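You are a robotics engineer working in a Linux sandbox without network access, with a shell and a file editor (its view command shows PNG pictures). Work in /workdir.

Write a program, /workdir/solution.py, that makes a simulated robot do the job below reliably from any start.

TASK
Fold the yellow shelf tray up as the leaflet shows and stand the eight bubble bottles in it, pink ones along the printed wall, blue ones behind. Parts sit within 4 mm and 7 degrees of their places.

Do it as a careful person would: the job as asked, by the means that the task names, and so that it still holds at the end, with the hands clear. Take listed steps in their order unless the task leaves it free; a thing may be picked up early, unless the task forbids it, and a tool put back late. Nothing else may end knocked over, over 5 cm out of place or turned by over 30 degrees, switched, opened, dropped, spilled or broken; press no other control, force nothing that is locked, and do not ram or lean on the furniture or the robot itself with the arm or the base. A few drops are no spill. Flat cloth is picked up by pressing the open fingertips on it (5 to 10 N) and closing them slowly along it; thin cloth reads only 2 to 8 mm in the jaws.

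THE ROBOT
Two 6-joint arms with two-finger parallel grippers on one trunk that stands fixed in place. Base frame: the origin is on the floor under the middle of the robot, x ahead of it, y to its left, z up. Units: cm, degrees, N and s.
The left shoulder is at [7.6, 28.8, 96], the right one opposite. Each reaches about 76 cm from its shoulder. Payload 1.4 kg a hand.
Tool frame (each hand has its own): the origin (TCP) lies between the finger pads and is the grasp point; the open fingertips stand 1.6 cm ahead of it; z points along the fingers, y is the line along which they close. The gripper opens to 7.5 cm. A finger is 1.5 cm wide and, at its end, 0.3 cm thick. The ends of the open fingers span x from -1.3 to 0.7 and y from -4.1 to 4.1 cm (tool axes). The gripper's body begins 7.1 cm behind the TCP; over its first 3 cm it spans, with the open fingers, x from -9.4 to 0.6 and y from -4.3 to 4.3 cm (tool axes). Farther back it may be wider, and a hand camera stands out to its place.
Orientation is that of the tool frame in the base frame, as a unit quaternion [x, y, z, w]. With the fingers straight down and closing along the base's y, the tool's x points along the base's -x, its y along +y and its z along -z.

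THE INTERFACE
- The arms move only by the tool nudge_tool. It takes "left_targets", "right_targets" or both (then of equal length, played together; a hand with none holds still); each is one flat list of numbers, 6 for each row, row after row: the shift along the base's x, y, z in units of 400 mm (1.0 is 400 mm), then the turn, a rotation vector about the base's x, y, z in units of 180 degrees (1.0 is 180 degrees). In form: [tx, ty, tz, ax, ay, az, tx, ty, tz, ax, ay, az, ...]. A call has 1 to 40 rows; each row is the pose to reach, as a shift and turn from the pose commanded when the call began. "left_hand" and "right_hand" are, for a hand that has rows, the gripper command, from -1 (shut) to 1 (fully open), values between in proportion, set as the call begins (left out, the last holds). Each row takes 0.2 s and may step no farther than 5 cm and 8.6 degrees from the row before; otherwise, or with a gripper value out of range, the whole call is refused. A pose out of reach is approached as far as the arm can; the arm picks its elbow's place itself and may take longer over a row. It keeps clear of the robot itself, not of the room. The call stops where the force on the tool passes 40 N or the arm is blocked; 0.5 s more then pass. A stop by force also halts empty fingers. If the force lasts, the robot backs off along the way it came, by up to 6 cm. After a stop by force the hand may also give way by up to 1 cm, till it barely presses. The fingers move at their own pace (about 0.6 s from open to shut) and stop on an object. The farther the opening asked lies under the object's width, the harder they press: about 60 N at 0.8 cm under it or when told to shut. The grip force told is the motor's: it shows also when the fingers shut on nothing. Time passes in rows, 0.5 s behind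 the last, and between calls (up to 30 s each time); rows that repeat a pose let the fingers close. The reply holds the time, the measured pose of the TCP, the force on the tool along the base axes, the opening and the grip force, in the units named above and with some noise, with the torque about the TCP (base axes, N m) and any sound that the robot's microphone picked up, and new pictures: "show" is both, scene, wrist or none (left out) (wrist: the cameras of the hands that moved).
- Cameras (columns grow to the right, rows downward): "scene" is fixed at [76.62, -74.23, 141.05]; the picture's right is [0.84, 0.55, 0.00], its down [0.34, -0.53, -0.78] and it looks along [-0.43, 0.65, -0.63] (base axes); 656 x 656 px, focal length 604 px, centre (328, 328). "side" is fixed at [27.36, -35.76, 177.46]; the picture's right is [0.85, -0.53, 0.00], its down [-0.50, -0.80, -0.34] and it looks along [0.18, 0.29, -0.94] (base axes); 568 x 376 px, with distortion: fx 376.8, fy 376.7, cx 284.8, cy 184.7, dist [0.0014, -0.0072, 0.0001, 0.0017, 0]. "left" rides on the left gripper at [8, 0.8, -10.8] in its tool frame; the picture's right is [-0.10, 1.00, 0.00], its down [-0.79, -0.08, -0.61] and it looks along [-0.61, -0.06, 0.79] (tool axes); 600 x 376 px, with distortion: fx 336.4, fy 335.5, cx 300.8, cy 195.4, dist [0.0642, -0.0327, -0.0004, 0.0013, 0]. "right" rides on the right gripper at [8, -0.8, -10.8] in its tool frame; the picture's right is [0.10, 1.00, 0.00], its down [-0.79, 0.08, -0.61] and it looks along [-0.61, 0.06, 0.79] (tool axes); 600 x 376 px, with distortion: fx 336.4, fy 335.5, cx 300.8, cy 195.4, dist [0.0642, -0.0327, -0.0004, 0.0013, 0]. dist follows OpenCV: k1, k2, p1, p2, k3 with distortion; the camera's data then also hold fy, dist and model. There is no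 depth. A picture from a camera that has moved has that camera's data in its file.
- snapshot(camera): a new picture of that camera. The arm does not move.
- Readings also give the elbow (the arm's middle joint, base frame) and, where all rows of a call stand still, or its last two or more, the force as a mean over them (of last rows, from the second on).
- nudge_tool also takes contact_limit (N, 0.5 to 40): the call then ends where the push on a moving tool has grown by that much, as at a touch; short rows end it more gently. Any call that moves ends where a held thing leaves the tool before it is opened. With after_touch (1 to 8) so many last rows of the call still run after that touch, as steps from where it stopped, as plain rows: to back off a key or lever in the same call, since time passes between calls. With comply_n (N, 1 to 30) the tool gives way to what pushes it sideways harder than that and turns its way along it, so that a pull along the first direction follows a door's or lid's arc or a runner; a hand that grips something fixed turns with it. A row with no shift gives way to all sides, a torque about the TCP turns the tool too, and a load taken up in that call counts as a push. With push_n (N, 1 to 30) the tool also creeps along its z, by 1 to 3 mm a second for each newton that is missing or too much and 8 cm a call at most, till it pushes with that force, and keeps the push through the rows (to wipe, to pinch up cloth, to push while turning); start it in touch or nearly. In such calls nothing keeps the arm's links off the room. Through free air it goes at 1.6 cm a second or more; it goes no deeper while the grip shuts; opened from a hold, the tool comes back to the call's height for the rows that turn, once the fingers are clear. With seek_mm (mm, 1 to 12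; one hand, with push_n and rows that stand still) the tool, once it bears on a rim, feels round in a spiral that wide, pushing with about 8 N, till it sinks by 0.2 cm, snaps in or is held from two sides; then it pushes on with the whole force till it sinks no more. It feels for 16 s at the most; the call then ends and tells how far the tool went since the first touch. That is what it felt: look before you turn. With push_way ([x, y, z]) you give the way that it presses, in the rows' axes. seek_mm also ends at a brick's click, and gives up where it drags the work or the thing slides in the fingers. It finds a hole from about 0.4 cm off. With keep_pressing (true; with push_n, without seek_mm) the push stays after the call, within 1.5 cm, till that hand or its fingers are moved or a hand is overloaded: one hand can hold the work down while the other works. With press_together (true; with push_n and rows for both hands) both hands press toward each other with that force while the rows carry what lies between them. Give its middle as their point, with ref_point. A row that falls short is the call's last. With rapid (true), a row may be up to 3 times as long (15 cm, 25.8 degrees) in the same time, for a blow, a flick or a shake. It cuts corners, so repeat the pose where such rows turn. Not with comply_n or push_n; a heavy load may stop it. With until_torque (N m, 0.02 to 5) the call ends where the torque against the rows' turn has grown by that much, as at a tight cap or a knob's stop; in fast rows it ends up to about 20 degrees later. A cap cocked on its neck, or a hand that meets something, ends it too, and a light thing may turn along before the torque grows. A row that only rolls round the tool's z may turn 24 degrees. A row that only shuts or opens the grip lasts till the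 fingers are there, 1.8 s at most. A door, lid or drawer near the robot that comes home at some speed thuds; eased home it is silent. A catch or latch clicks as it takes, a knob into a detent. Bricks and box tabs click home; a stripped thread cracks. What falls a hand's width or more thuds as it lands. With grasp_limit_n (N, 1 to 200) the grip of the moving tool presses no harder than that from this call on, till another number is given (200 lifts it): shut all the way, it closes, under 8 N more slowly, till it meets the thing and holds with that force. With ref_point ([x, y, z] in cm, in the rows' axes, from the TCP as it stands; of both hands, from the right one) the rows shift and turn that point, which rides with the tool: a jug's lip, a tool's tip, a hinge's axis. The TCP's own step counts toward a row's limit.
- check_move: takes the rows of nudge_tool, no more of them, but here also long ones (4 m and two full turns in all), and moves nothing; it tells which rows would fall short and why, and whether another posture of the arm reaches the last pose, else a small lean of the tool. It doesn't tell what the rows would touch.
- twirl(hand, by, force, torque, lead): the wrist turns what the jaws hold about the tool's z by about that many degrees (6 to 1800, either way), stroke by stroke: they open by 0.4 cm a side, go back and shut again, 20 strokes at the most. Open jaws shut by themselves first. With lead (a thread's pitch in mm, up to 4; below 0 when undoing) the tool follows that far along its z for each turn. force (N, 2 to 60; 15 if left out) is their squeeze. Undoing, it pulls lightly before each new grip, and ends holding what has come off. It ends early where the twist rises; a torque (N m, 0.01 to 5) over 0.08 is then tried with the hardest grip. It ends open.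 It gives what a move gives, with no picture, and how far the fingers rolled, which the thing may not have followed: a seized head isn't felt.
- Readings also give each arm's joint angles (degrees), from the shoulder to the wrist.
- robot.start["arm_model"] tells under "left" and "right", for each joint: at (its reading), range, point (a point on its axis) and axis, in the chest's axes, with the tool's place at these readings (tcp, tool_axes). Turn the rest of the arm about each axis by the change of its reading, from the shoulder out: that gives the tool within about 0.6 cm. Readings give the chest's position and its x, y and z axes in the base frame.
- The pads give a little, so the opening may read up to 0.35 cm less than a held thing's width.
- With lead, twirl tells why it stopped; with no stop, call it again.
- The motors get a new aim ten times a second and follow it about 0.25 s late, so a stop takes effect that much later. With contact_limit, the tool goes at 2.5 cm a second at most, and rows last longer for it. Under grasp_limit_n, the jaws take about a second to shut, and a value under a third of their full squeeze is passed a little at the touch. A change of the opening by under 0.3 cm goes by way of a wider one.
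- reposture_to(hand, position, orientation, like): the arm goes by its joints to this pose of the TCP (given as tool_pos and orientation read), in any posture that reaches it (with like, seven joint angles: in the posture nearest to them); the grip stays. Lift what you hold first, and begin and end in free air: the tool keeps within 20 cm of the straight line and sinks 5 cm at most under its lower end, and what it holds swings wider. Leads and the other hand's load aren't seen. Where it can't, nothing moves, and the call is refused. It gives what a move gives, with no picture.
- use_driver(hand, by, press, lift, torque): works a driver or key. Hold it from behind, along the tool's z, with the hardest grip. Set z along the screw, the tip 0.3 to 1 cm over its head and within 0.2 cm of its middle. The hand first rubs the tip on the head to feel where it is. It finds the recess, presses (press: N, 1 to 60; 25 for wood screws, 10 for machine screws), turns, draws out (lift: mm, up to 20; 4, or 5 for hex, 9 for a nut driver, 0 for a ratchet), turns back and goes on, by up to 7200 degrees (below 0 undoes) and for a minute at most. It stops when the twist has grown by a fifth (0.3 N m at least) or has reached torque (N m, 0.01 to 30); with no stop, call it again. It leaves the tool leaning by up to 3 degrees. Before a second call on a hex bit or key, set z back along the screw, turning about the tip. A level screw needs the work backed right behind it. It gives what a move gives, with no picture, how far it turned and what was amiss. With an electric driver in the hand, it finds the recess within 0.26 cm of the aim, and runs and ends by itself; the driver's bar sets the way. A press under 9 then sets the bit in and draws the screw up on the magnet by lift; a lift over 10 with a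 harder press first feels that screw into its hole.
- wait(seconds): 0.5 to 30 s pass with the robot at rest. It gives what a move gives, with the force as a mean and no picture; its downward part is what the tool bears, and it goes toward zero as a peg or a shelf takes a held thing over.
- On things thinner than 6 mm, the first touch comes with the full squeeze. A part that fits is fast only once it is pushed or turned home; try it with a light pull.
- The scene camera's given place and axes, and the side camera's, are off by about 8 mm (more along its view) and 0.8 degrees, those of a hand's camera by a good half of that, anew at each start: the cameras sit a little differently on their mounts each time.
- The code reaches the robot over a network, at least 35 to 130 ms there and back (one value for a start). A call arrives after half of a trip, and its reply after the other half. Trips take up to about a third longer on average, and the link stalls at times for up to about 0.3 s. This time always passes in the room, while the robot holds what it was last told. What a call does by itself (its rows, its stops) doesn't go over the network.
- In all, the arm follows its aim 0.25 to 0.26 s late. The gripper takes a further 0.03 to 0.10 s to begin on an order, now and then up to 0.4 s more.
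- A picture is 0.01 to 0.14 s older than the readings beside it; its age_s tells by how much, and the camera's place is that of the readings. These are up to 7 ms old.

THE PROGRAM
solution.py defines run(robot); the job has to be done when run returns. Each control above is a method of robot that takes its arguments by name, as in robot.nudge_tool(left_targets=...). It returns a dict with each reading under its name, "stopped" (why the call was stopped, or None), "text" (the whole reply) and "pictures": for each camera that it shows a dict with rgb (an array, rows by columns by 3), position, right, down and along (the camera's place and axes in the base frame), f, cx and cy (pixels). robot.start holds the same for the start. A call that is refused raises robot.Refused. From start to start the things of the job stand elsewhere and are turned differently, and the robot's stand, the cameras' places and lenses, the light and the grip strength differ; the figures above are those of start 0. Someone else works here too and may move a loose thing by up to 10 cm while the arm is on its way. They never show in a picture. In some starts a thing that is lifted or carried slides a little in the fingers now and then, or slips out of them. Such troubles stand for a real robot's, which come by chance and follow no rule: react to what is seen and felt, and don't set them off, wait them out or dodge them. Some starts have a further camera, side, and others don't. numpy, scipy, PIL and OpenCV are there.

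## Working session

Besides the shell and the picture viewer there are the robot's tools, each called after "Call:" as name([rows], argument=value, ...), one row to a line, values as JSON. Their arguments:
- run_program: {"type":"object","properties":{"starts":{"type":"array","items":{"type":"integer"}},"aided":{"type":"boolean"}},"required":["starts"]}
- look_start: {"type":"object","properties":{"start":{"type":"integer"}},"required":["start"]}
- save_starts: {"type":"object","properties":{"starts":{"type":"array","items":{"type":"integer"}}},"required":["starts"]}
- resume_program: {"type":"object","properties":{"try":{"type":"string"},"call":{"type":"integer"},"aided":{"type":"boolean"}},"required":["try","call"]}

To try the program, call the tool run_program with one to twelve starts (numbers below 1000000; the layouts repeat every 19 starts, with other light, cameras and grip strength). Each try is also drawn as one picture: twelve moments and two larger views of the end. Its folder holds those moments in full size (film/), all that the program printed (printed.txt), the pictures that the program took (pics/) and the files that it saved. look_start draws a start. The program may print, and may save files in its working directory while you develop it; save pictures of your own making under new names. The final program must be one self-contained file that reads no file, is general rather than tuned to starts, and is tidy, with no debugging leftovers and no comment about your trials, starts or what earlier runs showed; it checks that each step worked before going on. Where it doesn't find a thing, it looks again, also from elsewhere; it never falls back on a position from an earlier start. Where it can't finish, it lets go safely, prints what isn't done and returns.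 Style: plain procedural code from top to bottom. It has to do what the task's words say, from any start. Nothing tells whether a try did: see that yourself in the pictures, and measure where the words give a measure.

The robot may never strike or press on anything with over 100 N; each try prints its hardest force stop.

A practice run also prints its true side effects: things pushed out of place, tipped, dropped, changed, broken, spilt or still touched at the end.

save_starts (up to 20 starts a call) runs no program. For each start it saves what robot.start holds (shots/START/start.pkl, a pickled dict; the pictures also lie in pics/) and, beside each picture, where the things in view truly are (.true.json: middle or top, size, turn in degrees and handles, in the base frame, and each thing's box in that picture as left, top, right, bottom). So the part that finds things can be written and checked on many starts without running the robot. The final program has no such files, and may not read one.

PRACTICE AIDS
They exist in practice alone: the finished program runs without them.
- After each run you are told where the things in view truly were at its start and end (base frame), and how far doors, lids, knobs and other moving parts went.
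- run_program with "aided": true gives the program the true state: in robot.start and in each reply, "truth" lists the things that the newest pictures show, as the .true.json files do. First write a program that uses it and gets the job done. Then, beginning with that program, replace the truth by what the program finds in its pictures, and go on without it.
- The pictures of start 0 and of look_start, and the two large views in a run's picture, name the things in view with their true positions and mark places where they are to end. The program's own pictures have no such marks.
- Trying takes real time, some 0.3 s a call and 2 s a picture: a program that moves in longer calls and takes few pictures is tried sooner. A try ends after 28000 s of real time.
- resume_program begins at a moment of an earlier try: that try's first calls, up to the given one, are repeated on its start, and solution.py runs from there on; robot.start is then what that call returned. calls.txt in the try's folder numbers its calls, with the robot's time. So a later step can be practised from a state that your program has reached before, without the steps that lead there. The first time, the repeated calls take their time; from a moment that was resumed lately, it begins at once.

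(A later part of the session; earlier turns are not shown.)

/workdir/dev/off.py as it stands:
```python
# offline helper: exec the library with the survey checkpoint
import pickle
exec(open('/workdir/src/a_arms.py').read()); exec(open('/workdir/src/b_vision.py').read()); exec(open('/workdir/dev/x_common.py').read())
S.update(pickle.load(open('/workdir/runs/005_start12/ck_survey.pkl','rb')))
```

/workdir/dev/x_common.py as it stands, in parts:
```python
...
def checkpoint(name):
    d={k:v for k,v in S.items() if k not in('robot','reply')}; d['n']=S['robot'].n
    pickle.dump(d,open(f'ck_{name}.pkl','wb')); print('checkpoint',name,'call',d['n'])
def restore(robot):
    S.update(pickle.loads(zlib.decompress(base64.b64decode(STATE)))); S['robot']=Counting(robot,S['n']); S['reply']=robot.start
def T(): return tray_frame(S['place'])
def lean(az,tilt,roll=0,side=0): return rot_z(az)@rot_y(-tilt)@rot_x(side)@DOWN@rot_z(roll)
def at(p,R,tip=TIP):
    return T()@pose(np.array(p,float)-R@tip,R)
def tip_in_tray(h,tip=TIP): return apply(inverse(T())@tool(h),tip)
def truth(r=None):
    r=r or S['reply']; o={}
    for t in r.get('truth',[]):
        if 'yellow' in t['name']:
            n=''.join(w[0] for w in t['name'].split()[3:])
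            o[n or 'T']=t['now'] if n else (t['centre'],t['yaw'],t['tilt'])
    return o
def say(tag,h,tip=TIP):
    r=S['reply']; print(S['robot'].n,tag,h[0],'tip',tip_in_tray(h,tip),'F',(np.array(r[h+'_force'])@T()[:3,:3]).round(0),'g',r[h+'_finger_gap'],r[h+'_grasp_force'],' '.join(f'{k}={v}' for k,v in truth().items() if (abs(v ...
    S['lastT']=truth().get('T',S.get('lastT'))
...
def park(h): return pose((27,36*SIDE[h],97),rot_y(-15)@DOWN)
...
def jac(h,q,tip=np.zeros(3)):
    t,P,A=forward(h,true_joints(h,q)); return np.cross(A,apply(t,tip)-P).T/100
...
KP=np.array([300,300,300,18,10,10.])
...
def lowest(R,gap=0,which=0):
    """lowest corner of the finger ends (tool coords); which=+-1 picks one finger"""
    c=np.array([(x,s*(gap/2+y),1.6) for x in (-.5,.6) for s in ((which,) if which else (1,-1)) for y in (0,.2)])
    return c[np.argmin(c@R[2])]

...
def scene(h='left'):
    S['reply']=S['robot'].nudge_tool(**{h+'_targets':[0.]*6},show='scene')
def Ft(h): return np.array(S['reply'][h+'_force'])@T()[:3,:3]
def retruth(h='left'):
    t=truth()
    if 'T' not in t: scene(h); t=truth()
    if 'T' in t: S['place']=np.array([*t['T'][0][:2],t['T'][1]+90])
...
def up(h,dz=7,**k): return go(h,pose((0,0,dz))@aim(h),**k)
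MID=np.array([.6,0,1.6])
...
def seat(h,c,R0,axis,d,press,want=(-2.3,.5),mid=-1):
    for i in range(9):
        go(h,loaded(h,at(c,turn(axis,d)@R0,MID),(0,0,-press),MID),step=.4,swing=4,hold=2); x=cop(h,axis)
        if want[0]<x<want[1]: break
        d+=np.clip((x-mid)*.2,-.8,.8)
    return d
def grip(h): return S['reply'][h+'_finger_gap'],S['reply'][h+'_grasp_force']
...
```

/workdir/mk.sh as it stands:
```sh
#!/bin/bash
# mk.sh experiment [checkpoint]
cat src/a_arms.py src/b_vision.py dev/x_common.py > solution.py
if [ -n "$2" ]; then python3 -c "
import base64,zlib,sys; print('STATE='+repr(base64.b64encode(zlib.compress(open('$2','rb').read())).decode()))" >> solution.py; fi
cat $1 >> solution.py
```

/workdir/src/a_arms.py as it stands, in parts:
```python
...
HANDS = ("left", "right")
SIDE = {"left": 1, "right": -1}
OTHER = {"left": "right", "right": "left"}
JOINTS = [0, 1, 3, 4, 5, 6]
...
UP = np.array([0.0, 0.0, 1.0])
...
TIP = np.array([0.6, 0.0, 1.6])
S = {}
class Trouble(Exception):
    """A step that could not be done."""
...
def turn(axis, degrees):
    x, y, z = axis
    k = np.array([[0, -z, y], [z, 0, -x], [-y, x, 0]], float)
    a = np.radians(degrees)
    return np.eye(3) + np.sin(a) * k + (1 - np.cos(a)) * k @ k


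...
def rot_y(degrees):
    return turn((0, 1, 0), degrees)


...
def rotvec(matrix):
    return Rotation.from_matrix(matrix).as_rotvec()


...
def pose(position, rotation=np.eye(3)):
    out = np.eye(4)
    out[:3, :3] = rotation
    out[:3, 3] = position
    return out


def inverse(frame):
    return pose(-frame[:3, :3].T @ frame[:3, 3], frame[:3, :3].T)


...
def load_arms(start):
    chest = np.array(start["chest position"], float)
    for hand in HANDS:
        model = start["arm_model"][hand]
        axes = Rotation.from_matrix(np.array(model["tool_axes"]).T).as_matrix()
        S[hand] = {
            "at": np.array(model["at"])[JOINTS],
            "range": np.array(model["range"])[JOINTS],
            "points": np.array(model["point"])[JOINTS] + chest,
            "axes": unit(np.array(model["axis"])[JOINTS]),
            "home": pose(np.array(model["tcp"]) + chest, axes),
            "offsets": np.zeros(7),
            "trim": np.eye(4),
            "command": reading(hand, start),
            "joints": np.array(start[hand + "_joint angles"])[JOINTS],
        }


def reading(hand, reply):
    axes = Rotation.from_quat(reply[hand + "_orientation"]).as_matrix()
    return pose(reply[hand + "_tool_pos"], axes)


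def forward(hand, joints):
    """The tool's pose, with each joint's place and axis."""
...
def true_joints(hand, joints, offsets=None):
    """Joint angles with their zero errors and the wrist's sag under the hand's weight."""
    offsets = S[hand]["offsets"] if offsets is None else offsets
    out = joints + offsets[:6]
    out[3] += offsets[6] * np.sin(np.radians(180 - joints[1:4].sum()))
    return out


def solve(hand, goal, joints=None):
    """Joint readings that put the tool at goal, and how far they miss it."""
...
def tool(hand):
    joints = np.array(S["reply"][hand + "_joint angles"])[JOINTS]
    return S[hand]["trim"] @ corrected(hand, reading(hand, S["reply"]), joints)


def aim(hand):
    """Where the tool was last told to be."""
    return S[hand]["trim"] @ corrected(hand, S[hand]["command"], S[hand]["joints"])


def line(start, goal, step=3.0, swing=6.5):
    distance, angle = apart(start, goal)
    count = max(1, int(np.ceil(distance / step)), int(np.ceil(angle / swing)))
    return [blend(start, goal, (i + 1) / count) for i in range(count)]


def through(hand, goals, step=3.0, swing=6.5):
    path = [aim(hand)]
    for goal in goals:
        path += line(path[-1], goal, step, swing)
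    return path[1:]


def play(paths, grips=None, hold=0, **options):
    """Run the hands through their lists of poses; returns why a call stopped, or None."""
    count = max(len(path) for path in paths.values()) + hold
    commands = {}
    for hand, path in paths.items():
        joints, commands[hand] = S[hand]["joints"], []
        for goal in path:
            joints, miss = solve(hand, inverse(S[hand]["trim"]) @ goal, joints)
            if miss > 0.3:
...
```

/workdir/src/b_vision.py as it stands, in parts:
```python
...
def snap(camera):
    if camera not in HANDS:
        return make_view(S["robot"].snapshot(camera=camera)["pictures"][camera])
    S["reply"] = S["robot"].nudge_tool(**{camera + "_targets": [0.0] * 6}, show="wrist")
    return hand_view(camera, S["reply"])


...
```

```bash
cd /workdir && python3 - <<'EOF'
s=open('src/a_arms.py').read()
s=s.replace('''            "trim": np.eye(4),
''','''            "trim": np.eye(4),
            "bias": np.zeros(6),
''')
a=s.index('def aim(hand):'); b=s.index('def line(')
s=s[:a]+'''def aim(hand):
    """Where the tool was last told to be."""
    return S[hand]["trim"] @ forward(hand, true_joints(hand, S[hand]["joints"]))[0]


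def joints_now(hand):
    """The joint angles, refined on the finer reading of the tool's pose."""
    return solve(hand, inverse(S[hand]["trim"]) @ tool(hand), np.array(S["reply"][hand + "_joint angles"])[JOINTS])[0]


'''+s[b:]
a=s.index('def play(')
s=s[:a]+'''def play(paths, grips=None, hold=0, biases=None, **options):
    """Run the hands through their lists of poses; returns why a call stopped, or None.

    A bias is added to the joint angles to make the soft joints bear a load; it fades in over the path.
    """
    count = max(len(path) for path in paths.values()) + hold
    commands = {}
    for hand, path in paths.items():
        arm, commands[hand] = S[hand], []
        joints, bias = arm["joints"], (biases or {}).get(hand, np.zeros(6))
        steps = max(len(path), int(np.abs(bias - arm["bias"]).max() / 2) + 1)
        for i in range(steps):
            goal = path[min(i, len(path) - 1)]
            joints, miss = solve(hand, inverse(arm["trim"]) @ goal, joints)
            if miss > 0.3:
                raise Trouble(f"the {hand} arm cannot reach {goal[:3, 3].round(1)}")
            now = arm["bias"] + (bias - arm["bias"]) * (i + 1) / steps
            commands[hand].append((forward(hand, joints + now)[0], joints, now))
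        count = max(count, steps + hold)
    for hand, gap in (grips or {}).items():
        options[hand + "_hand"] = float(np.clip(gap / 3.75 - 1, -1, 1))
    for first in range(0, count, 40):
        rows = {hand: (rows + rows[-1:] * count)[first:min(count, first + 40)] for hand, rows in commands.items()}
        for hand in rows:
            base = S[hand]["command"]
            options[hand + "_targets"] = [
                float(value) for row, _, _ in rows[hand]
                for value in np.r_[(row[:3, 3] - base[:3, 3]) / 40,
                                   rotvec(row[:3, :3] @ base[:3, :3].T) / np.pi]]
        reply = S["reply"] = S["robot"].nudge_tool(**options)
        stopped = reply["stopped"] or next(
            (text for text in reply["text"].splitlines() if "out of reach" in text), None)
        for hand in rows:
            arm = S[hand]
            arm["command"], arm["joints"], arm["bias"] = rows[hand][-1]
            if stopped:
                arm["command"], arm["joints"], arm["bias"] = reading(hand, reply), joints_now(hand), np.zeros(6)
        if stopped:
            return stopped
    return None


def go(hand, *goals, step=3.0, swing=6.5, gap=None, bias=None, **options):
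    grips = None if gap is None else {hand: gap}
    biases = None if bias is None else {hand: bias}
    return play({hand: through(hand, goals, step, swing)}, grips, biases=biases, **options)
'''
open('src/a_arms.py','w').write(s)
s=open('dev/x_common.py').read()
s=s.replace("S['reply']=robot.start\ndef T","S['reply']=robot.start\n    for h in HANDS: S[h].setdefault('bias',np.zeros(6))\ndef T")
s+='''
LOG=[]
def log(h):
    r=S['reply']; LOG.append((h,S[h]['joints']+S[h]['bias'],joints_now(h),np.array(r[h+'_force']),np.array(r[h+'_torque'])))
    pickle.dump(LOG,open('log.pkl','wb'))
def load(h,goal,F,tip=TIP):
    q,_=solve(h,inverse(S[h]['trim'])@goal,S[h]['joints']); return np.degrees(jac(h,q,tip).T@(T()[:3,:3]@np.array(F,float))/KP)
def press(h,R,tip,F,z=None,**k):
    p=tip_in_tray(h,tip)
    if z is not None: p[2]=z
    g=at(p,R,tip); out=go(h,g,bias=load(h,g,F,tip),**k); log(h); return out
def follow(h,g,gain=.7,lead=0,**k):
    b=S[h]['bias']+gain*(S[h]['joints']-joints_now(h)); out=go(h,g,bias=b,**k); log(h); return out
def wait(s): S['reply']=S['robot'].wait(seconds=s)
'''
open('dev/x_common.py','w').write(s)
EOF
cat > dev/e14.py <<'EOF'
def prise(h,c,out,R0,key,Sq=16,P=26,d=-2.5,g=7.,steps=((5,0),(10,4),(15,4),(20,4),(24,4),(28,6))):
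    out=np.array(out,float); axis=np.cross(out,UP); c=np.array([*c,0.])
    go(h,at(c+[0,0,6],turn(axis,d)@R0,MID),at(c+[0,0,1],turn(axis,d)@R0,MID),gap=g,hold=1)
    d=seat(h,c,R0,axis,d,10)
    go(h,aim(h),gap=0,grasp_limit_n=5,hold=6); o=[grip(h)]
    I=np.array([.6,-np.sign(R0[:,1]@out)*(grip(h)[0]/2+.2),1.6])
    for i in range(2): press(h,turn(axis,d+.7)@R0,I,(0,0,-P),hold=1)
    go(h,aim(h),bias=S[h]['bias'],gap=0,grasp_limit_n=Sq,hold=6); o.append(grip(h)); o.append(Ft(h).round())
    print(key,*o,end=' | ')
    for th,w in steps:
        press(h,turn(axis,d+th)@R0,I,(0,0,-P),swing=1.1,hold=1)
        if w: wait(w)
        gg,f=grip(h); print(f'{truth().get(key)}/{f:.0f}/{gg}/{Ft(h).round()}',end=' ')
        if f<1 or gg<3.5: break
    go(h,pose((0,0,1))@aim(h),gap=7.5,hold=1); up(h,5); retruth(); print('rest',truth().get(key))
def hold(h,p,R,F=27,gap=0,tip=TIP):
    go(h,at((*p,9),R,tip),at((*p,1.2),R,tip),gap=gap,grasp_limit_n=200)
    g=at((*p,.2),R,tip); go(h,g,bias=load(h,g,(0,0,-12),tip),step=.4)
    for i in range(2): press(h,R,tip,(0,0,-F),hold=1)
def sweep(h,sx,y,R,key,top=152,gap=4.5):
    tip=np.array([.6,np.sign(R[0,1]*sx)*gap/2,1.6])
    def P(th):
        a=np.radians(th)
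        u,z=(4.9*np.cos(a)+.15,max(.9,4.9*np.sin(a)-1.1)) if th<90 else (3.9*np.cos(a)+.15*np.sin(a),3.9*np.sin(a)+.3)
        return at((sx*(5.44+u),y,z),R,tip)
    go(h,at((sx*11,y,6),R,tip),at((sx*11,y,.7),R,tip),gap=gap,grasp_limit_n=200)
    for th in [*range(25,top,10),top,top,top]:
        follow(h,P(th),step=.3); print(th,truth().get(key),tip_in_tray(h,tip),Ft(h).round(),Ft(OTHER[h]).round(),truth().get('T'))
    wait(8); print(truth().get(key),Ft(h).round())
    go(h,at((sx*5,y,6.5),R,tip),step=.6); print('rest',truth().get(key)); up(h,4)
def run(robot):
    restore(robot); scene(); h='right'; R=lean(90,28)
    prise(h,(7.9,-4),(1,0,0),R,'bw'); checkpoint('prised')
    hold('left',(-1,3),lean(0,15,0,-30)); say('hold','left')
    sweep(h,1,-4,R,'bw'); snap('scene')
    up('left'); retruth(); checkpoint('back')
EOF
./mk.sh dev/e14.py runs/005_start12/ck_survey.pkl
```

```text
(no output)
```

Call:
resume_program(try="005_start12", call=19, aided=true)

```text
start 12: the program ran to its end; ended at 116 s after 44 calls; force stops 1, the hardest at 41 N; side effects: none; picture: runs/036_start12/film.png
truly, at the start (base frame, cm): yellow shelf tray middle [41.3, 5.9, 74.1], turned -96.0 degrees; small bubble bottle middle [30.9, 36.8, 79.9], turned -14.0 degrees; small bubble bottle middle [32.9, -22.4, 79.9], turned -9.0 degrees; small bubble bottle middle [32.3, 43.9, 79.9], turned 5.0 degrees; small bubble bottle middle [36.4, -37.4, 79.9], turned 78.0 degrees; small bubble bottle middle [43.8, -26.0, 79.9], turned 88.0 degrees; small bubble bottle middle [38.5, 32.4, 79.9], turned 24.0 degrees; small bubble bottle middle [57.7, -31.5, 79.9], turned -5.0 degrees; small bubble bottle middle [56.7, 45.2, 79.9], turned 160.0 degrees; yellow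 shelf tray left front ear middle [35.0, 19.3, 74.1], turned to -0.0 degrees (shut 90.0, open 0.0); yellow shelf tray right front ear middle [32.2, -5.7, 74.1], turned to 0.0 degrees (shut 90.0, open 0.0); yellow shelf tray right inner wall middle [39.2, -12.5, 74.1], turned to -0.0 degrees (shut 90.0, open 0.0); yellow shelf tray right wall top middle [39.5, -9.8, 74.1], turned to -0.0 degrees (shut 90.0, open 0.0); yellow shelf tray left outer wall middle [42.8, 18.9, 74.1], turned to 0.0 degrees (shut 90.0, open 0.0); yellow shelf tray left wall top middle [43.1, 21.6, 74.1], turned to -0.0 degrees (shut 90.0, open 0.0); yellow shelf tray right outer wall middle [39.8, -7.0, 74.1], turned to 0.0 degrees (shut 90.0, open 0.0)
truly, at the end (base frame, cm): yellow shelf tray middle [41.2, 7.1, 74.1], turned -97.0 degrees; small bubble bottle middle [30.9, 36.8, 79.9], turned -14.0 degrees; small bubble bottle middle [32.9, -22.4, 79.9], turned -9.0 degrees; small bubble bottle middle [32.3, 43.9, 79.9], turned 5.0 degrees; small bubble bottle middle [36.4, -37.4, 79.9], turned 78.0 degrees; small bubble bottle middle [43.8, -26.0, 79.9], turned 88.0 degrees; small bubble bottle middle [38.5, 32.4, 79.9], turned 24.0 degrees; small bubble bottle middle [57.7, -31.5, 79.9], turned -5.0 degrees; small bubble bottle middle [56.7, 45.2, 79.9], turned 160.0 degrees; yellow shelf tray front wall middle [33.4, 8.0, 74.2], turned to 0.0 degrees (shut 90.0, open 0.0); yellow shelf tray back wall middle [49.1, 6.2, 74.3], turned to 4.5 degrees (shut 90.0, open 0.0); yellow shelf tray left outer wall middle [42.7, 20.0, 74.2], turned to 0.1 degrees (shut 90.0, open 0.0); yellow shelf tray right outer wall middle [39.7, -5.8, 74.2], turned to 0.1 degrees (shut 90.0, open 0.0);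 yellow shelf tray right back ear middle [47.5, -6.3, 74.3], turned to 0.2 degrees (shut 90.0, open 0.0); yellow shelf tray left front ear middle [35.0, 20.5, 74.2], turned to 0.2 degrees (shut 90.0, open 0.0); yellow shelf tray right wall top middle [39.4, -8.6, 74.2], turned to -0.0 degrees (shut 90.0, open 0.0)
truly, parts that move: yellow shelf tray left front ear turns from 90 (shut) to 0 (open) degrees: -0 at the start, -0 to 0.2 on the way, 0.2 at the end; yellow shelf tray right front ear turns from 90 (shut) to 0 (open) degrees: 0 at the start, 0 to 0.1 on the way, 0 at the end; yellow shelf tray right inner wall turns from 90 (shut) to 0 (open) degrees: -0 at the start, -0 to -0 on the way, -0 at the end; yellow shelf tray right wall top turns from 90 (shut) to 0 (open) degrees: -0 at the start, -0 to -0 on the way, -0 at the end; yellow shelf tray left outer wall turns from 90 (shut) to 0 (open) degrees: 0 at the start, 0 to 0.1 on the way, 0.1 at the end; yellow shelf tray left wall top turns from 90 (shut) to 0 (open) degrees: -0 at the start, -0 to -0 on the way, -0 at the end; yellow shelf tray right outer wall turns from 90 (shut) to 0 (open) degrees: 0 at the start, 0 to 0.1 on the way, 0.1 at the end; yellow shelf tray left inner wall turns from 90 (shut) to 0 (open) degrees: -0 at the start, -0 to -0 on the way, -0 at the end
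bw (5.18, 5.3) (5.14, 14.6) [-1.  0. 29.] | 6.6/14/5.14/[-0. -2. 33.] 12.4/13/5.11/[ 0. -5. 35.] 18.2/11/5.07/[-2. -4. 37.]   STOP call 34 stopped in row 6 (right hand): the force on the tool passed its limit at 41 N (the readings are from after the stop); the commanded pose is now the measured one
5.0/0/5.03/[-5. -4. 15.] rest 5.0
checkpoint prised call 37
41 hold l tip [-2.02  4.05 -1.02] F [-3.  2. 38.] g 0.0 42.7 T=([41.3, 6.0, 74.1], -97.0, 0) bw=5.0
25 -0.0 [ 9.81 -4.66  0.04] [ 3. -2.  4.] [-2.  2. 37.] ([41.3, 6.0, 74.1], -97.0, 0)
35 4.5 [ 9.58 -3.76  1.32] [ 2.  1. -1.] [-3.  1. 37.] ([41.3, 6.0, 74.1], -97.0, 0)
45 4.5 [ 9.13 -3.87  2.25] [ 3.  2. -1.] [-2.  1. 36.] ([41.3, 6.0, 74.1], -97.0, 0)
55 4.5 [ 8.33 -3.75  2.88] [3. 2. 0.] [-3.  1. 36.] ([41.3, 6.0, 74.1], -97.0, 0)
65 4.5 [ 7.44 -4.13  3.28] [ 1.  2. -1.] [-2.  1. 36.] ([41.3, 6.0, 74.1], -97.0, 0)
75 4.5 [ 6.81 -3.95  3.6 ] [ 2.  1. -1.] [-2.  1. 36.] ([41.3, 6.0, 74.1], -97.0, 0)
85 4.5 [ 5.88 -4.02  3.72] [ 2.  1. -1.] [-2.  1. 37.] ([41.3, 6.0, 74.1], -97.0, 0)
95 4.5 [ 5.26 -3.96  4.21] [ 3.  2. -0.] [-2.  1. 37.] ([41.3, 6.0, 74.1], -97.0, 0)
105 4.5 [ 4.62 -4.    4.08] [ 2.  2. -1.] [-3.  1. 37.] ([41.3, 6.0, 74.1], -97.0, 0)
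115 4.5 [ 3.98 -4.06  3.85] [ 2.  2. -0.] [-3.  1. 36.] ([41.3, 6.0, 74.1], -97.0, 0)
125 4.5 [ 3.31 -3.94  3.57] [ 2.  1. -1.] [-3.  2. 37.] ([41.3, 6.0, 74.1], -97.0, 0)
135 4.5 [ 2.7  -3.95  3.01] [ 2.  1. -1.] [-3.  2. 36.] ([41.3, 6.0, 74.1], -97.0, 0)
145 4.5 [ 2.37 -4.    2.55] [ 1.  1. -0.] [-1.  1. 36.] ([41.3, 6.0, 74.1], -97.0, 0)
152 4.5 [ 2.13 -3.92  2.24] [ 1.  2. -0.] [-2.  2. 37.] ([41.3, 6.0, 74.1], -97.0, 0)
152 4.5 [ 2.06 -3.96  2.16] [ 2.  1. -1.] [-2.  1. 36.] ([41.3, 6.0, 74.1], -97.0, 0)
152 4.5 [ 2.08 -3.94  2.17] [1. 1. 0.] [-3.  1. 36.] ([41.3, 6.0, 74.1], -97.0, 0)
4.5 [ 1. -1. -1.]
rest 4.5
checkpoint back call 63
```

```bash
cd /workdir && cat > dev/t.py <<'EOF'
exec(open('/workdir/dev/off.py').read())
import sys
L=pickle.load(open(sys.argv[1],'rb'))
for h,qc,q,F,tq in L:
    t,P,A=forward(h,q); J=np.cross(A,t[:3,3]-P).T/100
    tau=-(J.T@F+A@tq); dq=np.radians(qc-q)
    print(h[0],'dq',np.degrees(dq),'tau',tau,'k',(tau/dq).round(0))
EOF
python3 dev/t.py runs/036_start12/log.pkl
```

```text
r dq [ 0.01  2.04  0.81  2.19  6.48 -2.69] tau [-0.29 12.25  5.91 -0.06  1.37 -0.43] k [-2278.   344.   417.    -2.    12.     9.]
r dq [-0.05  1.99  1.16  2.11  6.37 -2.78] tau [ 0.12 14.    7.07  0.3   1.35 -0.33] k [-142.  403.  350.    8.   12.    7.]
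r dq [ 0.19  2.26  1.05  3.62  6.86 -2.4 ] tau [ 0.51 15.38  7.89  0.7   1.35 -0.4 ] k [154. 389. 432.  11.  11.  10.]
r dq [ 0.37  2.27  1.28  4.81  5.06 -1.44] tau [ 1.36 16.51  8.6   1.2   0.81 -0.07] k [213. 417. 384.  14.   9.   3.]
r dq [ 0.29  2.28  1.49  6.05  3.23 -0.65] tau [ 0.68 16.75  8.24  1.25  0.64 -0.08] k [134. 421. 317.  12.  11.   7.]
r dq [0. 0. 0. 0. 0. 0.] tau [ 0.4   6.26  1.83 -0.24 -0.   -0.06] k [ inf  inf  inf -inf -inf -inf]
l dq [ 0.04  1.38  0.67  2.75 12.26 -4.05] tau [ 0.05 10.64  5.52  0.86  2.59 -0.76] k [ 76. 443. 475.  18.  12.  11.]
l dq [-0.12  1.73  0.77  3.07 12.37 -4.46] tau [ 0.27 13.47  6.45  0.86  3.19 -0.91] k [-124.  445.  477.   16.   15.   12.]
r dq [ 0.47 -1.56  0.53 -3.42  0.09  1.27] tau [ 1.59  2.15  1.42  0.44 -0.49  0.09] k [ 193.  -79.  154.   -7. -314.    4.]
r dq [ 0.21 -1.64  0.14 -2.02  0.23  0.91] tau [ 0.16 -0.22  0.46  0.54 -0.1   0.11] k [ 44.   8. 193. -15. -25.   7.]
r dq [ 0.33 -1.64  0.04 -1.7   0.58  1.16] tau [ 0.33 -0.01  0.74  0.72 -0.18  0.15] k [  57.    0. 1047.  -24.  -18.    8.]
r dq [ 0.22 -1.69  0.07 -1.5   0.93  1.04] tau [ 0.05  0.75  1.29  0.9  -0.    0.15] k [  13.  -26. 1056.  -34.   -0.    8.]
r dq [ 0.36 -1.4  -0.52 -1.58  1.28  1.31] tau [-0.32 -0.06  0.52  0.5   0.09  0.12] k [-52.   2. -57. -18.   4.   5.]
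r dq [ 0.39 -1.72  0.07 -2.04  1.52  1.45] tau [ 0.16 -0.07  0.5   0.48 -0.07  0.08] k [ 23.   2. 413. -14.  -3.   3.]
r dq [ 0.33 -1.65 -0.14 -2.    1.51  1.18] tau [ 0.28 -0.05  0.53  0.5  -0.1   0.1 ] k [  49.    2. -216.  -14.   -4.    5.]
r dq [ 0.27 -1.47 -0.45 -1.53  1.34  1.2 ] tau [ 0.5   0.42  1.09  0.77 -0.16  0.12] k [ 109.  -16. -141.  -29.   -7.    6.]
r dq [ 0.27 -1.39 -0.63 -1.26  1.24  1.16] tau [ 0.15 -0.1   0.74  0.68 -0.06  0.12] k [ 33.   4. -67. -31.  -3.   6.]
r dq [ 0.43 -1.42 -0.54 -1.43  1.44  1.19] tau [ 0.06  0.35  0.97  0.66 -0.03  0.11] k [   8.  -14. -104.  -27.   -1.    5.]
r dq [ 0.32 -1.33 -0.56 -1.36  1.39  1.08] tau [ 0.19 -0.04  0.56  0.49 -0.06  0.08] k [ 35.   2. -57. -20.  -2.   4.]
r dq [ 0.12 -1.43 -0.5  -1.41  1.14  0.93] tau [ 0.13  0.07  0.6   0.46 -0.03  0.05] k [ 58.  -3. -68. -19.  -2.   3.]
r dq [ 0.16 -1.52 -0.22 -1.71  1.03  0.97] tau [ 0.11  0.12  0.53  0.39 -0.06  0.09] k [  42.   -5. -137.  -13.   -3.    5.]
r dq [ 0.18 -1.56  0.13 -2.01  1.15  0.95] tau [-0.24  0.12  0.57  0.43  0.07  0.06] k [-77.  -4. 246. -12.   3.   4.]
r dq [ 0.11 -1.56  0.14 -1.99  1.02  0.71] tau [ 0.47 -0.11  0.47  0.4  -0.22  0.09] k [241.   4. 187. -12. -12.   7.]
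r dq [ 0.11 -1.63  0.33 -2.13  1.11  0.73] tau [ 0.04  0.39  0.64  0.37 -0.04  0.1 ] k [ 18. -14. 111. -10.  -2.   8.]/workdir/dev/t.py:7: RuntimeWarning: divide by zero encountered in divide
  print(h[0],'dq',np.degrees(dq),'tau',tau,'k',(tau/dq).round(0))
```

```bash
cd /workdir && sed -i 's/^KP=np.array(.*/KP=np.array([400,420,420,13,12,10.])/' dev/x_common.py && sed -i 's/d=seat(h,c,R0,axis,d,10)/d=seat(h,c,R0,axis,d,12)/; s/P=26,d=-2.5/P=27,d=-2.5/' dev/e14.py && ./mk.sh dev/e14.py runs/005_start12/ck_survey.pkl
```

```text
(no output)
```

Call:
resume_program(try="005_start12", call=19, aided=true)

```text
start 12: the program ran to its end; ended at 115 s after 46 calls; force stops 0; side effects: none; picture: runs/037_start12/film.png
truly, at the start (base frame, cm): yellow shelf tray middle [41.3, 5.9, 74.1], turned -96.0 degrees; small bubble bottle middle [30.9, 36.8, 79.9], turned -14.0 degrees; small bubble bottle middle [32.9, -22.4, 79.9], turned -9.0 degrees; small bubble bottle middle [32.3, 43.9, 79.9], turned 5.0 degrees; small bubble bottle middle [36.4, -37.4, 79.9], turned 78.0 degrees; small bubble bottle middle [43.8, -26.0, 79.9], turned 88.0 degrees; small bubble bottle middle [38.5, 32.4, 79.9], turned 24.0 degrees; small bubble bottle middle [57.7, -31.5, 79.9], turned -5.0 degrees; small bubble bottle middle [56.7, 45.2, 79.9], turned 160.0 degrees; yellow shelf tray left front ear middle [35.0, 19.3, 74.1], turned to -0.0 degrees (shut 90.0, open 0.0); yellow shelf tray right front ear middle [32.2, -5.7, 74.1], turned to 0.0 degrees (shut 90.0, open 0.0); yellow shelf tray right inner wall middle [39.2, -12.5, 74.1], turned to -0.0 degrees (shut 90.0, open 0.0); yellow shelf tray right wall top middle [39.5, -9.8, 74.1], turned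 to -0.0 degrees (shut 90.0, open 0.0); yellow shelf tray left outer wall middle [42.8, 18.9, 74.1], turned to 0.0 degrees (shut 90.0, open 0.0); yellow shelf tray left wall top middle [43.1, 21.6, 74.1], turned to -0.0 degrees (shut 90.0, open 0.0); yellow shelf tray right outer wall middle [39.8, -7.0, 74.1], turned to 0.0 degrees (shut 90.0, open 0.0)
truly, at the end (base frame, cm): yellow shelf tray middle [40.9, 6.8, 74.1], turned -97.0 degrees; small bubble bottle middle [30.9, 36.8, 79.9], turned -14.0 degrees; small bubble bottle middle [32.9, -22.4, 79.9], turned -9.0 degrees; small bubble bottle middle [32.3, 43.9, 79.9], turned 5.0 degrees; small bubble bottle middle [36.4, -37.4, 79.9], turned 78.0 degrees; small bubble bottle middle [43.8, -26.0, 79.9], turned 88.0 degrees; small bubble bottle middle [38.5, 32.4, 79.9], turned 24.0 degrees; small bubble bottle middle [57.7, -31.5, 79.9], turned -5.0 degrees; small bubble bottle middle [56.7, 45.2, 79.9], turned 160.0 degrees; yellow shelf tray front wall middle [33.0, 7.7, 74.2], turned to 0.1 degrees (shut 90.0, open 0.0); yellow shelf tray left outer wall middle [42.5, 19.7, 74.2], turned to 0.2 degrees (shut 90.0, open 0.0); yellow shelf tray back wall middle [48.7, 5.8, 74.2], turned to 0.2 degrees (shut 90.0, open 0.0); yellow shelf tray left front ear middle [34.7, 20.2, 74.2], turned to 0.0 degrees (shut 90.0, open 0.0); yellow shelf tray right outer wall middle [39.3, -6.2, 74.2], turned to 0.1 degrees (shut 90.0, open 0.0); yellow shelf tray right back ear middle [47.1, -6.7, 74.2], turned to 0.1 degrees (shut 90.0, open 0.0); yellow shelf tray left wall top middle [42.8, 22.4, 74.2], turned to -0.0 degrees (shut 90.0, open 0.0)
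truly, parts that move: yellow shelf tray left front ear turns from 90 (shut) to 0 (open) degrees: -0 at the start, -0 to -0 on the way, 0 at the end; yellow shelf tray right front ear turns from 90 (shut) to 0 (open) degrees: 0 at the start, 0 to 0 on the way, 0 at the end; yellow shelf tray right inner wall turns from 90 (shut) to 0 (open) degrees: -0 at the start, -0 to -0 on the way, -0 at the end; yellow shelf tray right wall top turns from 90 (shut) to 0 (open) degrees: -0 at the start, -0 to -0 on the way, -0 at the end; yellow shelf tray left outer wall turns from 90 (shut) to 0 (open) degrees: 0 at the start, 0 to 0.2 on the way, 0.2 at the end; yellow shelf tray left wall top turns from 90 (shut) to 0 (open) degrees: -0 at the start, -0 to -0 on the way, -0 at the end; yellow shelf tray right outer wall turns from 90 (shut) to 0 (open) degrees: 0 at the start, 0 to 0.3 on the way, 0.1 at the end; yellow shelf tray left inner wall turns from 90 (shut) to 0 (open) degrees: -0 at the start, -0 to -0 on the way, -0 at the end
bw (5.7, 7.3) (5.59, 12.6) [-2.  0. 24.] | 6.8/12/5.59/[ 1. -0. 25.] 13.2/10/5.55/[ 2.  0. 25.] 0.2/29/0.0/[-5.  1. 24.] rest 0.2
checkpoint prised call 39
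43 hold l tip [-2.06  4.26 -0.48] F [ 0. -3. 25.] g 0.0 44.6 T=([41.0, 5.8, 74.1], -97.0, 0)
25 0.2 [10.07 -4.07  0.42] [ 3.  1. -0.] [-1. -2. 25.] ([41.0, 5.8, 74.1], -97.0, 0)
35 0.2 [ 9.7  -4.02  1.53] [ 3.  1. -2.] [-0. -3. 25.] ([41.0, 5.8, 74.1], -97.0, 0)
45 0.2 [ 8.98 -4.02  2.29] [ 4.  2. -0.] [-0. -2. 25.] ([41.0, 5.8, 74.1], -97.0, 0)
55 0.2 [ 8.28 -4.    2.87] [ 2.  2. -1.] [-1. -2. 26.] ([41.0, 5.8, 74.1], -97.0, 0)
65 0.2 [ 7.59 -3.91  3.36] [ 2.  1. -1.] [-1. -3. 25.] ([41.0, 5.8, 74.1], -97.0, 0)
75 0.2 [ 6.79 -3.95  3.56] [ 2.  2. -0.] [-1. -3. 25.] ([41.0, 5.8, 74.1], -97.0, 0)
85 0.2 [ 5.96 -4.04  3.9 ] [3. 2. 0.] [-1. -2. 25.] ([41.0, 5.8, 74.1], -97.0, 0)
95 0.2 [ 5.25 -3.95  4.16] [2. 2. 0.] [-0. -3. 25.] ([41.0, 5.8, 74.1], -97.0, 0)
105 0.2 [ 4.59 -3.91  4.12] [ 3.  1. -1.] [ 0. -2. 25.] ([41.0, 5.8, 74.1], -97.0, 0)
115 0.2 [ 3.95 -4.03  3.77] [ 2.  1. -1.] [-1. -1. 25.] ([41.0, 5.8, 74.1], -97.0, 0)
125 0.2 [ 3.33 -4.    3.48] [ 2.  1. -1.] [-1. -4. 24.] ([41.0, 5.8, 74.1], -97.0, 0)
135 0.2 [ 2.79 -4.03  3.11] [ 2.  2. -1.] [-1. -2. 24.] ([41.0, 5.8, 74.1], -97.0, 0)
145 0.2 [ 2.32 -3.99  2.58] [ 2.  2. -1.] [-1. -2. 26.] ([41.0, 5.8, 74.1], -97.0, 0)
152 0.2 [ 2.06 -4.04  2.17] [ 1. -0. -1.] [-1. -3. 25.] ([41.0, 5.8, 74.1], -97.0, 0)
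152 0.2 [ 2.05 -4.01  2.17] [ 2.  0. -1.] [-0. -3. 25.] ([41.0, 5.8, 74.1], -97.0, 0)
152 0.2 [ 2.05 -4.01  2.17] [ 1.  1. -2.] [-1. -1. 24.] ([41.0, 5.8, 74.1], -97.0, 0)
0.2 [ 1.  1. -0.]
rest 0.2
checkpoint back call 65
```

```bash
cd /workdir && cat >> dev/x_common.py <<'EOF'
def hold(h,p,R,F=30,gap=0,tip=TIP):
    go(h,at((*p,9),R,tip),at((*p,1.2),R,tip),gap=gap,grasp_limit_n=200)
    g=at((*p,.2),R,tip); go(h,g,bias=load(h,g,(0,0,-12),tip),step=.4)
    for i in range(2): press(h,R,tip,(0,0,-F),hold=1)
    S['holder']=(h,R,tip,F)
def both(h,g,F,tip,share=.6,**k):
    o,R,t,P=S['holder']; go_=at(tip_in_tray(o,t),R,t)
    return play({h:through(h,[g],.3,3),o:through(o,[go_])},biases={h:load(h,g,F,tip),o:load(o,go_,(-share*F[0],-share*F[1],-P),t)},**k)
EOF
cat > dev/e15.py <<'EOF'
def flift(h,sx,y,R,N,key,gap=4.5,tops=(4,8,12)):
    tip=lowest(R,gap); tip[1]=np.sign(R[0,1]*sx)*gap/2
    P=lambda x,z: at((x,y,z),R,tip)
    go(h,P(sx*11.,3),P(sx*11,.8),gap=gap,hold=1)
    both(h,P(sx*11,-.1),(0,0,-3),tip,hold=1); o=[tip_in_tray(h,tip),Ft(h).round()]
    for n in (N/2,N,N):
        p=tip_in_tray(h,tip); both(h,P(p[0],min(p[2],0)),(-sx*n,0,-3),tip,hold=1)
    p=tip_in_tray(h,tip); z=p[2]; print(key,N,*o,p,Ft(h).round(),Ft(OTHER[h]).round(),truth().get(key),end=' | ')
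    for th in tops:
        a=np.radians(th); both(h,P(tip_in_tray(h,tip)[0],z+4.9*np.sin(a)),(-sx*N,0,1),tip); print(f'{th}:{truth().get(key)} {tip_in_tray(h,tip)[[0,2]]} {Ft(h).round()}',end=' ')
        if truth().get(key,9)<th/4: break
    print(truth().get('T'))
    both(h,P(sx*11,2),(0,0,0),tip,hold=1); retruth(h) if 'T' in truth() else 0
def run(robot):
    restore(robot); scene(); h='right'
    hold('left',(0,2),lean(0,15,0,-28)); say('hold','left')
    for sx,key in ((1,'bw'),(-1,'fw')):
        R=rot_y(6*sx)@lean(90,28)
        go(h,at((sx*9,-4,6),R,MID),gap=4.5)
        for N in (8,11,14,11): flift(h,sx,-4,R,N,key)
        up(h,3)
EOF
./mk.sh dev/e15.py runs/005_start12/ck_survey.pkl
```

```text
(no output)
```

Call:
resume_program(try="005_start12", call=19, aided=true)

```text
start 12: the program ran to its end; ended at 130 s after 67 calls; force stops 16, the hardest at 49 N; side effects: shelf tray is still touched; picture: runs/038_start12/film.png
truly, at the start (base frame, cm): yellow shelf tray middle [41.3, 5.9, 74.1], turned -96.0 degrees; small bubble bottle middle [30.9, 36.8, 79.9], turned -14.0 degrees; small bubble bottle middle [32.9, -22.4, 79.9], turned -9.0 degrees; small bubble bottle middle [32.3, 43.9, 79.9], turned 5.0 degrees; small bubble bottle middle [36.4, -37.4, 79.9], turned 78.0 degrees; small bubble bottle middle [43.8, -26.0, 79.9], turned 88.0 degrees; small bubble bottle middle [38.5, 32.4, 79.9], turned 24.0 degrees; small bubble bottle middle [57.7, -31.5, 79.9], turned -5.0 degrees; small bubble bottle middle [56.7, 45.2, 79.9], turned 160.0 degrees; yellow shelf tray left front ear middle [35.0, 19.3, 74.1], turned to -0.0 degrees (shut 90.0, open 0.0); yellow shelf tray right front ear middle [32.2, -5.7,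 74.1], turned to 0.0 degrees (shut 90.0, open 0.0); yellow shelf tray right inner wall middle [39.2, -12.5, 74.1], turned to -0.0 degrees (shut 90.0, open 0.0); yellow shelf tray right wall top middle [39.5, -9.8, 74.1], turned to -0.0 degrees (shut 90.0, open 0.0); yellow shelf tray left outer wall middle [42.8, 18.9, 74.1], turned to 0.0 degrees (shut 90.0, open 0.0); yellow shelf tray left wall top middle [43.1, 21.6, 74.1], turned to -0.0 degrees (shut 90.0, open 0.0); yellow shelf tray right outer wall middle [39.8, -7.0, 74.1], turned to 0.0 degrees (shut 90.0, open 0.0)
truly, at the end (base frame, cm): yellow shelf tray middle [40.7, 6.2, 74.1], turned -100.0 degrees; small bubble bottle middle [30.9, 36.8, 79.9], turned -14.0 degrees; small bubble bottle middle [32.9, -22.4, 79.9], turned -9.0 degrees; small bubble bottle middle [32.3, 43.9, 79.9], turned 5.0 degrees; small bubble bottle middle [36.4, -37.4, 79.9], turned 78.0 degrees; small bubble bottle middle [43.8, -26.0, 79.9], turned 88.0 degrees; small bubble bottle middle [38.5, 32.4, 79.9], turned 24.0 degrees; small bubble bottle middle [57.7, -31.5, 79.9], turned -5.0 degrees; small bubble bottle middle [56.7, 45.2, 79.9], turned 160.0 degrees; yellow shelf tray back wall middle [48.5, 4.8, 74.2], turned to 0.0 degrees (shut 90.0, open 0.0); yellow shelf tray front wall middle [32.9, 7.6, 74.2], turned to 1.1 degrees (shut 90.0, open 0.0); yellow shelf tray left outer wall middle [43.0, 19.0, 74.2], turned to 0.8 degrees (shut 90.0, open 0.0); yellow shelf tray left back ear middle [50.6, 17.2, 74.2], turned to 1.3 degrees (shut 90.0, open 0.0); yellow shelf tray left front ear middle [35.3, 19.9, 74.2], turned to 0.3 degrees (shut 90.0, open 0.0); yellow shelf tray right outer wall middle [38.4, -6.6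, 74.2], turned to 0.6 degrees (shut 90.0, open 0.0); yellow shelf tray left wall top middle [43.5, 21.7, 74.2], turned to -0.1 degrees (shut 90.0, open 0.0)
truly, parts that move: yellow shelf tray left front ear turns from 90 (shut) to 0 (open) degrees: -0 at the start, -0 to 0.3 on the way, 0.3 at the end; yellow shelf tray right front ear turns from 90 (shut) to 0 (open) degrees: 0 at the start, 0 to 0.5 on the way, 0.5 at the end; yellow shelf tray right inner wall turns from 90 (shut) to 0 (open) degrees: -0 at the start, -0 to -0 on the way, -0 at the end; yellow shelf tray right wall top turns from 90 (shut) to 0 (open) degrees: -0 at the start, -0.2 to -0 on the way, -0.2 at the end; yellow shelf tray left outer wall turns from 90 (shut) to 0 (open) degrees: 0 at the start, 0 to 0.9 on the way, 0.8 at the end; yellow shelf tray left wall top turns from 90 (shut) to 0 (open) degrees: -0 at the start, -0.1 to -0 on the way, -0.1 at the end; yellow shelf tray right outer wall turns from 90 (shut) to 0 (open) degrees: 0 at the start, 0 to 0.7 on the way, 0.6 at the end; yellow shelf tray left inner wall turns from 90 (shut) to 0 (open) degrees: -0 at the start, -0 to -0 on the way, -0 at the end
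01.0, 0)
  STOP call 62 stopped in row 2 (left hand): the force on the tool passed its limit at 47 N (the readings are from after the stop); the commanded pose is now the measured one
  STOP call 65 stopped in row 2 (left hand): the force on the tool passed its limit at 49 N (the readings are from after the stop); the commanded pose is now the measured one
  STOP call 67 stopped in row 3 (left hand): the force on the tool passed its limit at 49 N (the readings are from after the stop); the commanded pose is now the measured one
fw 11 [-11.06  -4.53  -0.15] [-0. -1.  5.] [-10.26  -4.6   -0.1 ] [-1.  0.  4.] [-2.  7. 17.] 0.0 | 4:0.8 [-9.86  0.02] [-12.  -3.   1.] ([40.7, 6.3, 74.1], -101.0, 0)
  STOP call 69 stopped in row 2 (left hand): the force on the tool passed its limit at 49 N (the readings are from after the stop); the commanded pose is now the measured one
  STOP call 72 stopped in row 3 (left hand): the force on the tool passed its limit at 48 N (the readings are from after the stop); the commanded pose is now the measured one
  STOP call 74 stopped in row 2 (left hand): the force on the tool passed its limit at 48 N (the readings are from after the stop); the commanded pose is now the measured one
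fw 14 [-10.76  -4.54  -0.16] [ 1. -1.  4.] [-10.2   -4.54  -0.1 ] [-1.  1.  1.] [-1.  6. 16.] 0.6 | 4:1.0 [-9.69 -0.01] [-14.  -4.   2.]   STOP call 76 stopped in row 2 (left hand): the force on the tool passed its limit at 49 N (the readings are from after the stop); the commanded pose is now the measured one
8:1.0 [-10.15  -0.06] [-3.  1. -0.] ([40.7, 6.2, 74.1], -100.0, 0)
  STOP call 79 stopped in row 2 (left hand): the force on the tool passed its limit at 48 N (the readings are from after the stop); the commanded pose is now the measured one
  STOP call 81 stopped in row 3 (left hand): the force on the tool passed its limit at 48 N (the readings are from after the stop); the commanded pose is now the measured one
fw 11 [-10.64  -4.19   0.65] [-0.  0. -1.] [-4.62 -3.69  0.89] [-1. -2.  1.] [ 8.  1. 34.] 1.1 |   STOP call 83 stopped in row 3 (left hand): the force on the tool passed its limit at 48 N (the readings are from after the stop); the commanded pose is now the measured one
4:1.1 [-4.45  1.02] [ 1. -0.  0.] 8:1.1 [0.51 2.94] [-2. -1.  0.] ([40.7, 6.2, 74.1], -100.0, 0)
  STOP call 85 stopped in row 2 (left hand): the force on the tool passed its limit at 48 N (the readings are from after the stop); the commanded pose is now the measured one
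```

```bash
cd /workdir && sed 's/stopped in row.*limit at//; s/(the readings.*//' runs/038_start12/printed.txt | head -16 | cut -c1-330
```

```text
24 hold l tip [-1.03  3.19 -0.54] F [ 1. -4. 26.] g 0.0 44.0 T=([41.3, 5.9, 74.1], -96.0, 0)
bw 8 [10.7  -4.49 -0.19] [ 1. -1.  1.] [ 9.52 -4.44 -0.31] [11. -1.  4.] [-6. -1. 28.] -0.0 | 4:0.0 [ 9.59 -0.22] [11.  1.  1.] ([41.3, 5.9, 74.1], -96.0, 0)
bw 11 [10.49 -4.24 -0.09] [-3. -3.  1.] [ 9.52 -4.07 -0.34] [14. -1.  3.] [-8. -2. 30.] -0.0 | 4:0.9 [ 9.44 -0.15] [13.  0. -2.] ([41.2, 6.0, 74.1], -97.0, 0)
bw 14 [10.68 -4.2  -0.1 ] [-1. -0.  1.] [ 9.25 -4.22 -0.38] [15. -2.  4.] [-10.   1.  30.] -0.0 |   STOP call 45  40 N 
4:0.4 [ 9.47 -0.14] [-2. -2.  0.] ([40.8, 6.2, 74.1], -100.0, 0)
  STOP call 51  40 N 
bw 11 [10.35 -4.42 -0.23] [-2. -2.  2.] [ 9.97 -4.32 -0.25] [ 0. -1.  4.] [-2.  1. 12.] 0.0 | 4:0.5 [ 9.37 -0.2 ] [ 9. -2. -1.] ([40.7, 6.3, 74.1], -101.0, 0)
  STOP call 53  42 N 
  STOP call 58  44 N 
  STOP call 60  47 N 
fw 8 [-9.79 -4.19 -0.05] [-2. -6. 18.] [-6.82 -3.95  0.25] [ 0. -0. -0.] [-3.  5. 16.] 0.0 | 4:0.0 [-3.66  1.34] [-1. -0.  1.] ([40.7, 6.3, 74.1], -101.0, 0)
  STOP call 62  47 N 
  STOP call 65  49 N 
  STOP call 67  49 N 
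fw 11 [-11.06  -4.53  -0.15] [-0. -1.  5.] [-10.26  -4.6   -0.1 ] [-1.  0.  4.] [-2.  7. 17.] 0.0 | 4:0.8 [-9.86  0.02] [-12.  -3.   1.] ([40.7, 6.3, 74.1], -101.0, 0)
  STOP call 69  49 N 
```

```bash
cd /workdir && python3 dev/t.py runs/037_start12/log.pkl 2>/dev/null | cut -c1-130
```

```text
r dq [ 0.12  1.49  0.84  2.74  5.91 -2.61] tau [ 0.3  11.13  6.16  0.75  1.05 -0.46] k [141. 428. 421.  16.  10.  10.]
r dq [ 0.07  1.63  1.08  2.49  5.79 -2.77] tau [ 0.58 11.62  6.32  0.63  1.03 -0.41] k [507. 409. 334.  14.  10.   8.]
r dq [ 0.07  1.48  1.34  3.95  5.73 -2.35] tau [ 0.36 11.89  6.43  0.74  1.08 -0.4 ] k [281. 461. 276.  11.  11.  10.]
r dq [ 0.26  1.51  1.47  6.05  4.33 -1.25] tau [ 0.11 11.9   7.22  1.64  0.9  -0.24] k [ 23. 451. 281.  15.  12.  11.]
r dq [-0.13  1.88  0.38  7.64  3.25 -0.65] tau [-0.9  11.31  6.14  1.37  0.63 -0.03] k [403. 345. 917.  10.  11.   2.]
l dq [-0.01  1.41  0.45  3.84  9.67 -3.81] tau [-0.45  8.53  5.07  1.13  2.11 -0.64] k [3026.  346.  643.   17.   12.   10.]
l dq [-0.15  1.39  0.49  3.88 10.33 -4.24] tau [-0.95  9.34  5.43  1.18  2.52 -0.76] k [372. 385. 634.  17.  14.  10.]
r dq [-0.01 -0.87  1.23 -1.55 -0.52  0.52] tau [ 0.61  0.46  1.02  0.78 -0.21  0.14] k [-3567.   -30.    48.   -29.    23.    15.]
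r dq [ 0.08 -0.64  0.62 -0.74 -0.43  0.57] tau [ 0.36 -0.29  0.47  0.57 -0.17  0.15] k [269.  26.  44. -44.  22.  15.]
r dq [ 0.06 -0.39  0.06 -0.36 -0.32  0.57] tau [ 0.55  0.39  1.1   0.84 -0.23  0.14] k [ 534.  -58. 1062. -133.   40.   14.]
r dq [ 0.1  -0.2  -0.4  -0.02  0.01  0.6 ] tau [ 0.12  0.07  0.76  0.67 -0.1   0.11] k [   67.   -21.  -108. -2140. -1016.    10.]
r dq [ 0.13 -0.28 -0.18 -0.15  0.36  0.37] tau [ 0.3   0.05  0.64  0.57 -0.13  0.11] k [ 130.   -9. -204. -218.  -21.   17.]
r dq [ 0.11 -0.61  0.34 -0.69  0.44  0.44] tau [ 0.27  0.24  0.83  0.66 -0.07  0.13] k [144. -22. 141. -55.  -9.  17.]
r dq [ 0.12 -0.23 -0.04 -0.58  0.43  0.43] tau [ 0.24  0.58  1.19  0.8  -0.05  0.1 ] k [  112.  -145. -1853.   -79.    -6.    13.]
r dq [ 0.11 -0.41  0.13 -0.58  0.5   0.57] tau [ 0.22  0.54  1.09  0.74 -0.06  0.13] k [108. -76. 499. -73.  -6.  13.]
r dq [ 0.09 -0.47  0.38 -0.79  0.59  0.64] tau [ 0.65 -0.22  0.56  0.57 -0.23  0.13] k [398.  27.  84. -41. -22.  12.]
r dq [ 0.19 -0.51  0.26 -0.64  0.69  0.66] tau [ 0.37  0.01  0.67  0.56 -0.13  0.11] k [109.  -1. 149. -50. -11.   9.]
r dq [ 0.13 -0.6   0.48 -0.91  0.55  0.71] tau [ 0.08  0.08  0.59  0.46 -0.03  0.13] k [ 37.  -7.  70. -29.  -3.  10.]
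r dq [ 0.08 -0.63  0.76 -1.37  0.38  0.78] tau [ 0.05  0.16  0.88  0.68 -0.02  0.12] k [ 38. -14.  67. -28.  -4.   9.]
r dq [ 0.05 -0.5   0.54 -1.08  0.36  0.67] tau [ 0.22  0.19  0.8   0.59 -0.07  0.11] k [253. -22.  86. -31. -12.   9.]
r dq [ 0.07 -0.36  0.33 -0.96  0.33  0.67] tau [ 0.38 -0.15  0.1   0.13 -0.18  0.07] k [297.  24.  18.  -8. -31.   6.]
r dq [ 0.05 -0.18  0.01 -0.62  0.3   0.67] tau [ 0.63 -0.08  0.46  0.42 -0.25  0.13] k [ 766.   24. 3469.  -39.  -46.   11.]
r dq [ 0.03 -0.02 -0.27 -0.34  0.27  0.66] tau [ 0.02 -0.7   0.08  0.31 -0.07  0.07] k [  42. 1675.  -18.  -52.  -14.    6.]
```

```bash
cd /workdir && cat >> dev/x_common.py <<'EOF'
def sync(h,goal=None):
    goal=aim(h) if goal is None else goal
    q,_=solve(h,inverse(S[h]['trim'])@goal,S[h]['joints']); c=forward(h,q)[0]
    S['reply']=S['robot'].reposture_to(hand=h,position=[float(v) for v in c[:3,3]],orientation=[float(v) for v in Rotation.from_matrix(c[:3,:3]).as_quat()],like=[float(v) for v in np.insert(q,2,0)])
    S[h].update(command=c,joints=q,bias=np.zeros(6))
def diff(h):
    r=reading(h,S['reply']); c=S[h]['command']; return (r[:3,3]-c[:3,3]).round(2),np.degrees(rotvec(r[:3,:3]@c[:3,:3].T)).round(1)
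EOF
cat > dev/e16.py <<'EOF'
def run(robot):
    restore(robot)
    for h in HANDS:
      s=SIDE[h]
      for k in range(2):
        o=[]
        for d in ((2,0,0),(-2,0,0),(0,2,0),(0,-2,0),(0,0,2),(0,0,-2)):
            G=at((0,4*s,10),lean(-45*s,25)); go(h,pose(d)@G,G,hold=1); o.append(np.r_[diff(h)[0],diff(h)[1],Ft(h)]); log(h)
        print(h,k,'mean',np.mean(o,0),'sd',np.std(o,0))
        t=S['reply']['clock']; sync(h); print('  sync',diff(h),S['reply']['clock']-t)
      wait(5); print('  wait',diff(h))
      go(h,park(h))
EOF
./mk.sh dev/e16.py runs/005_start12/ck_survey.pkl
```

```text
(no output)
```

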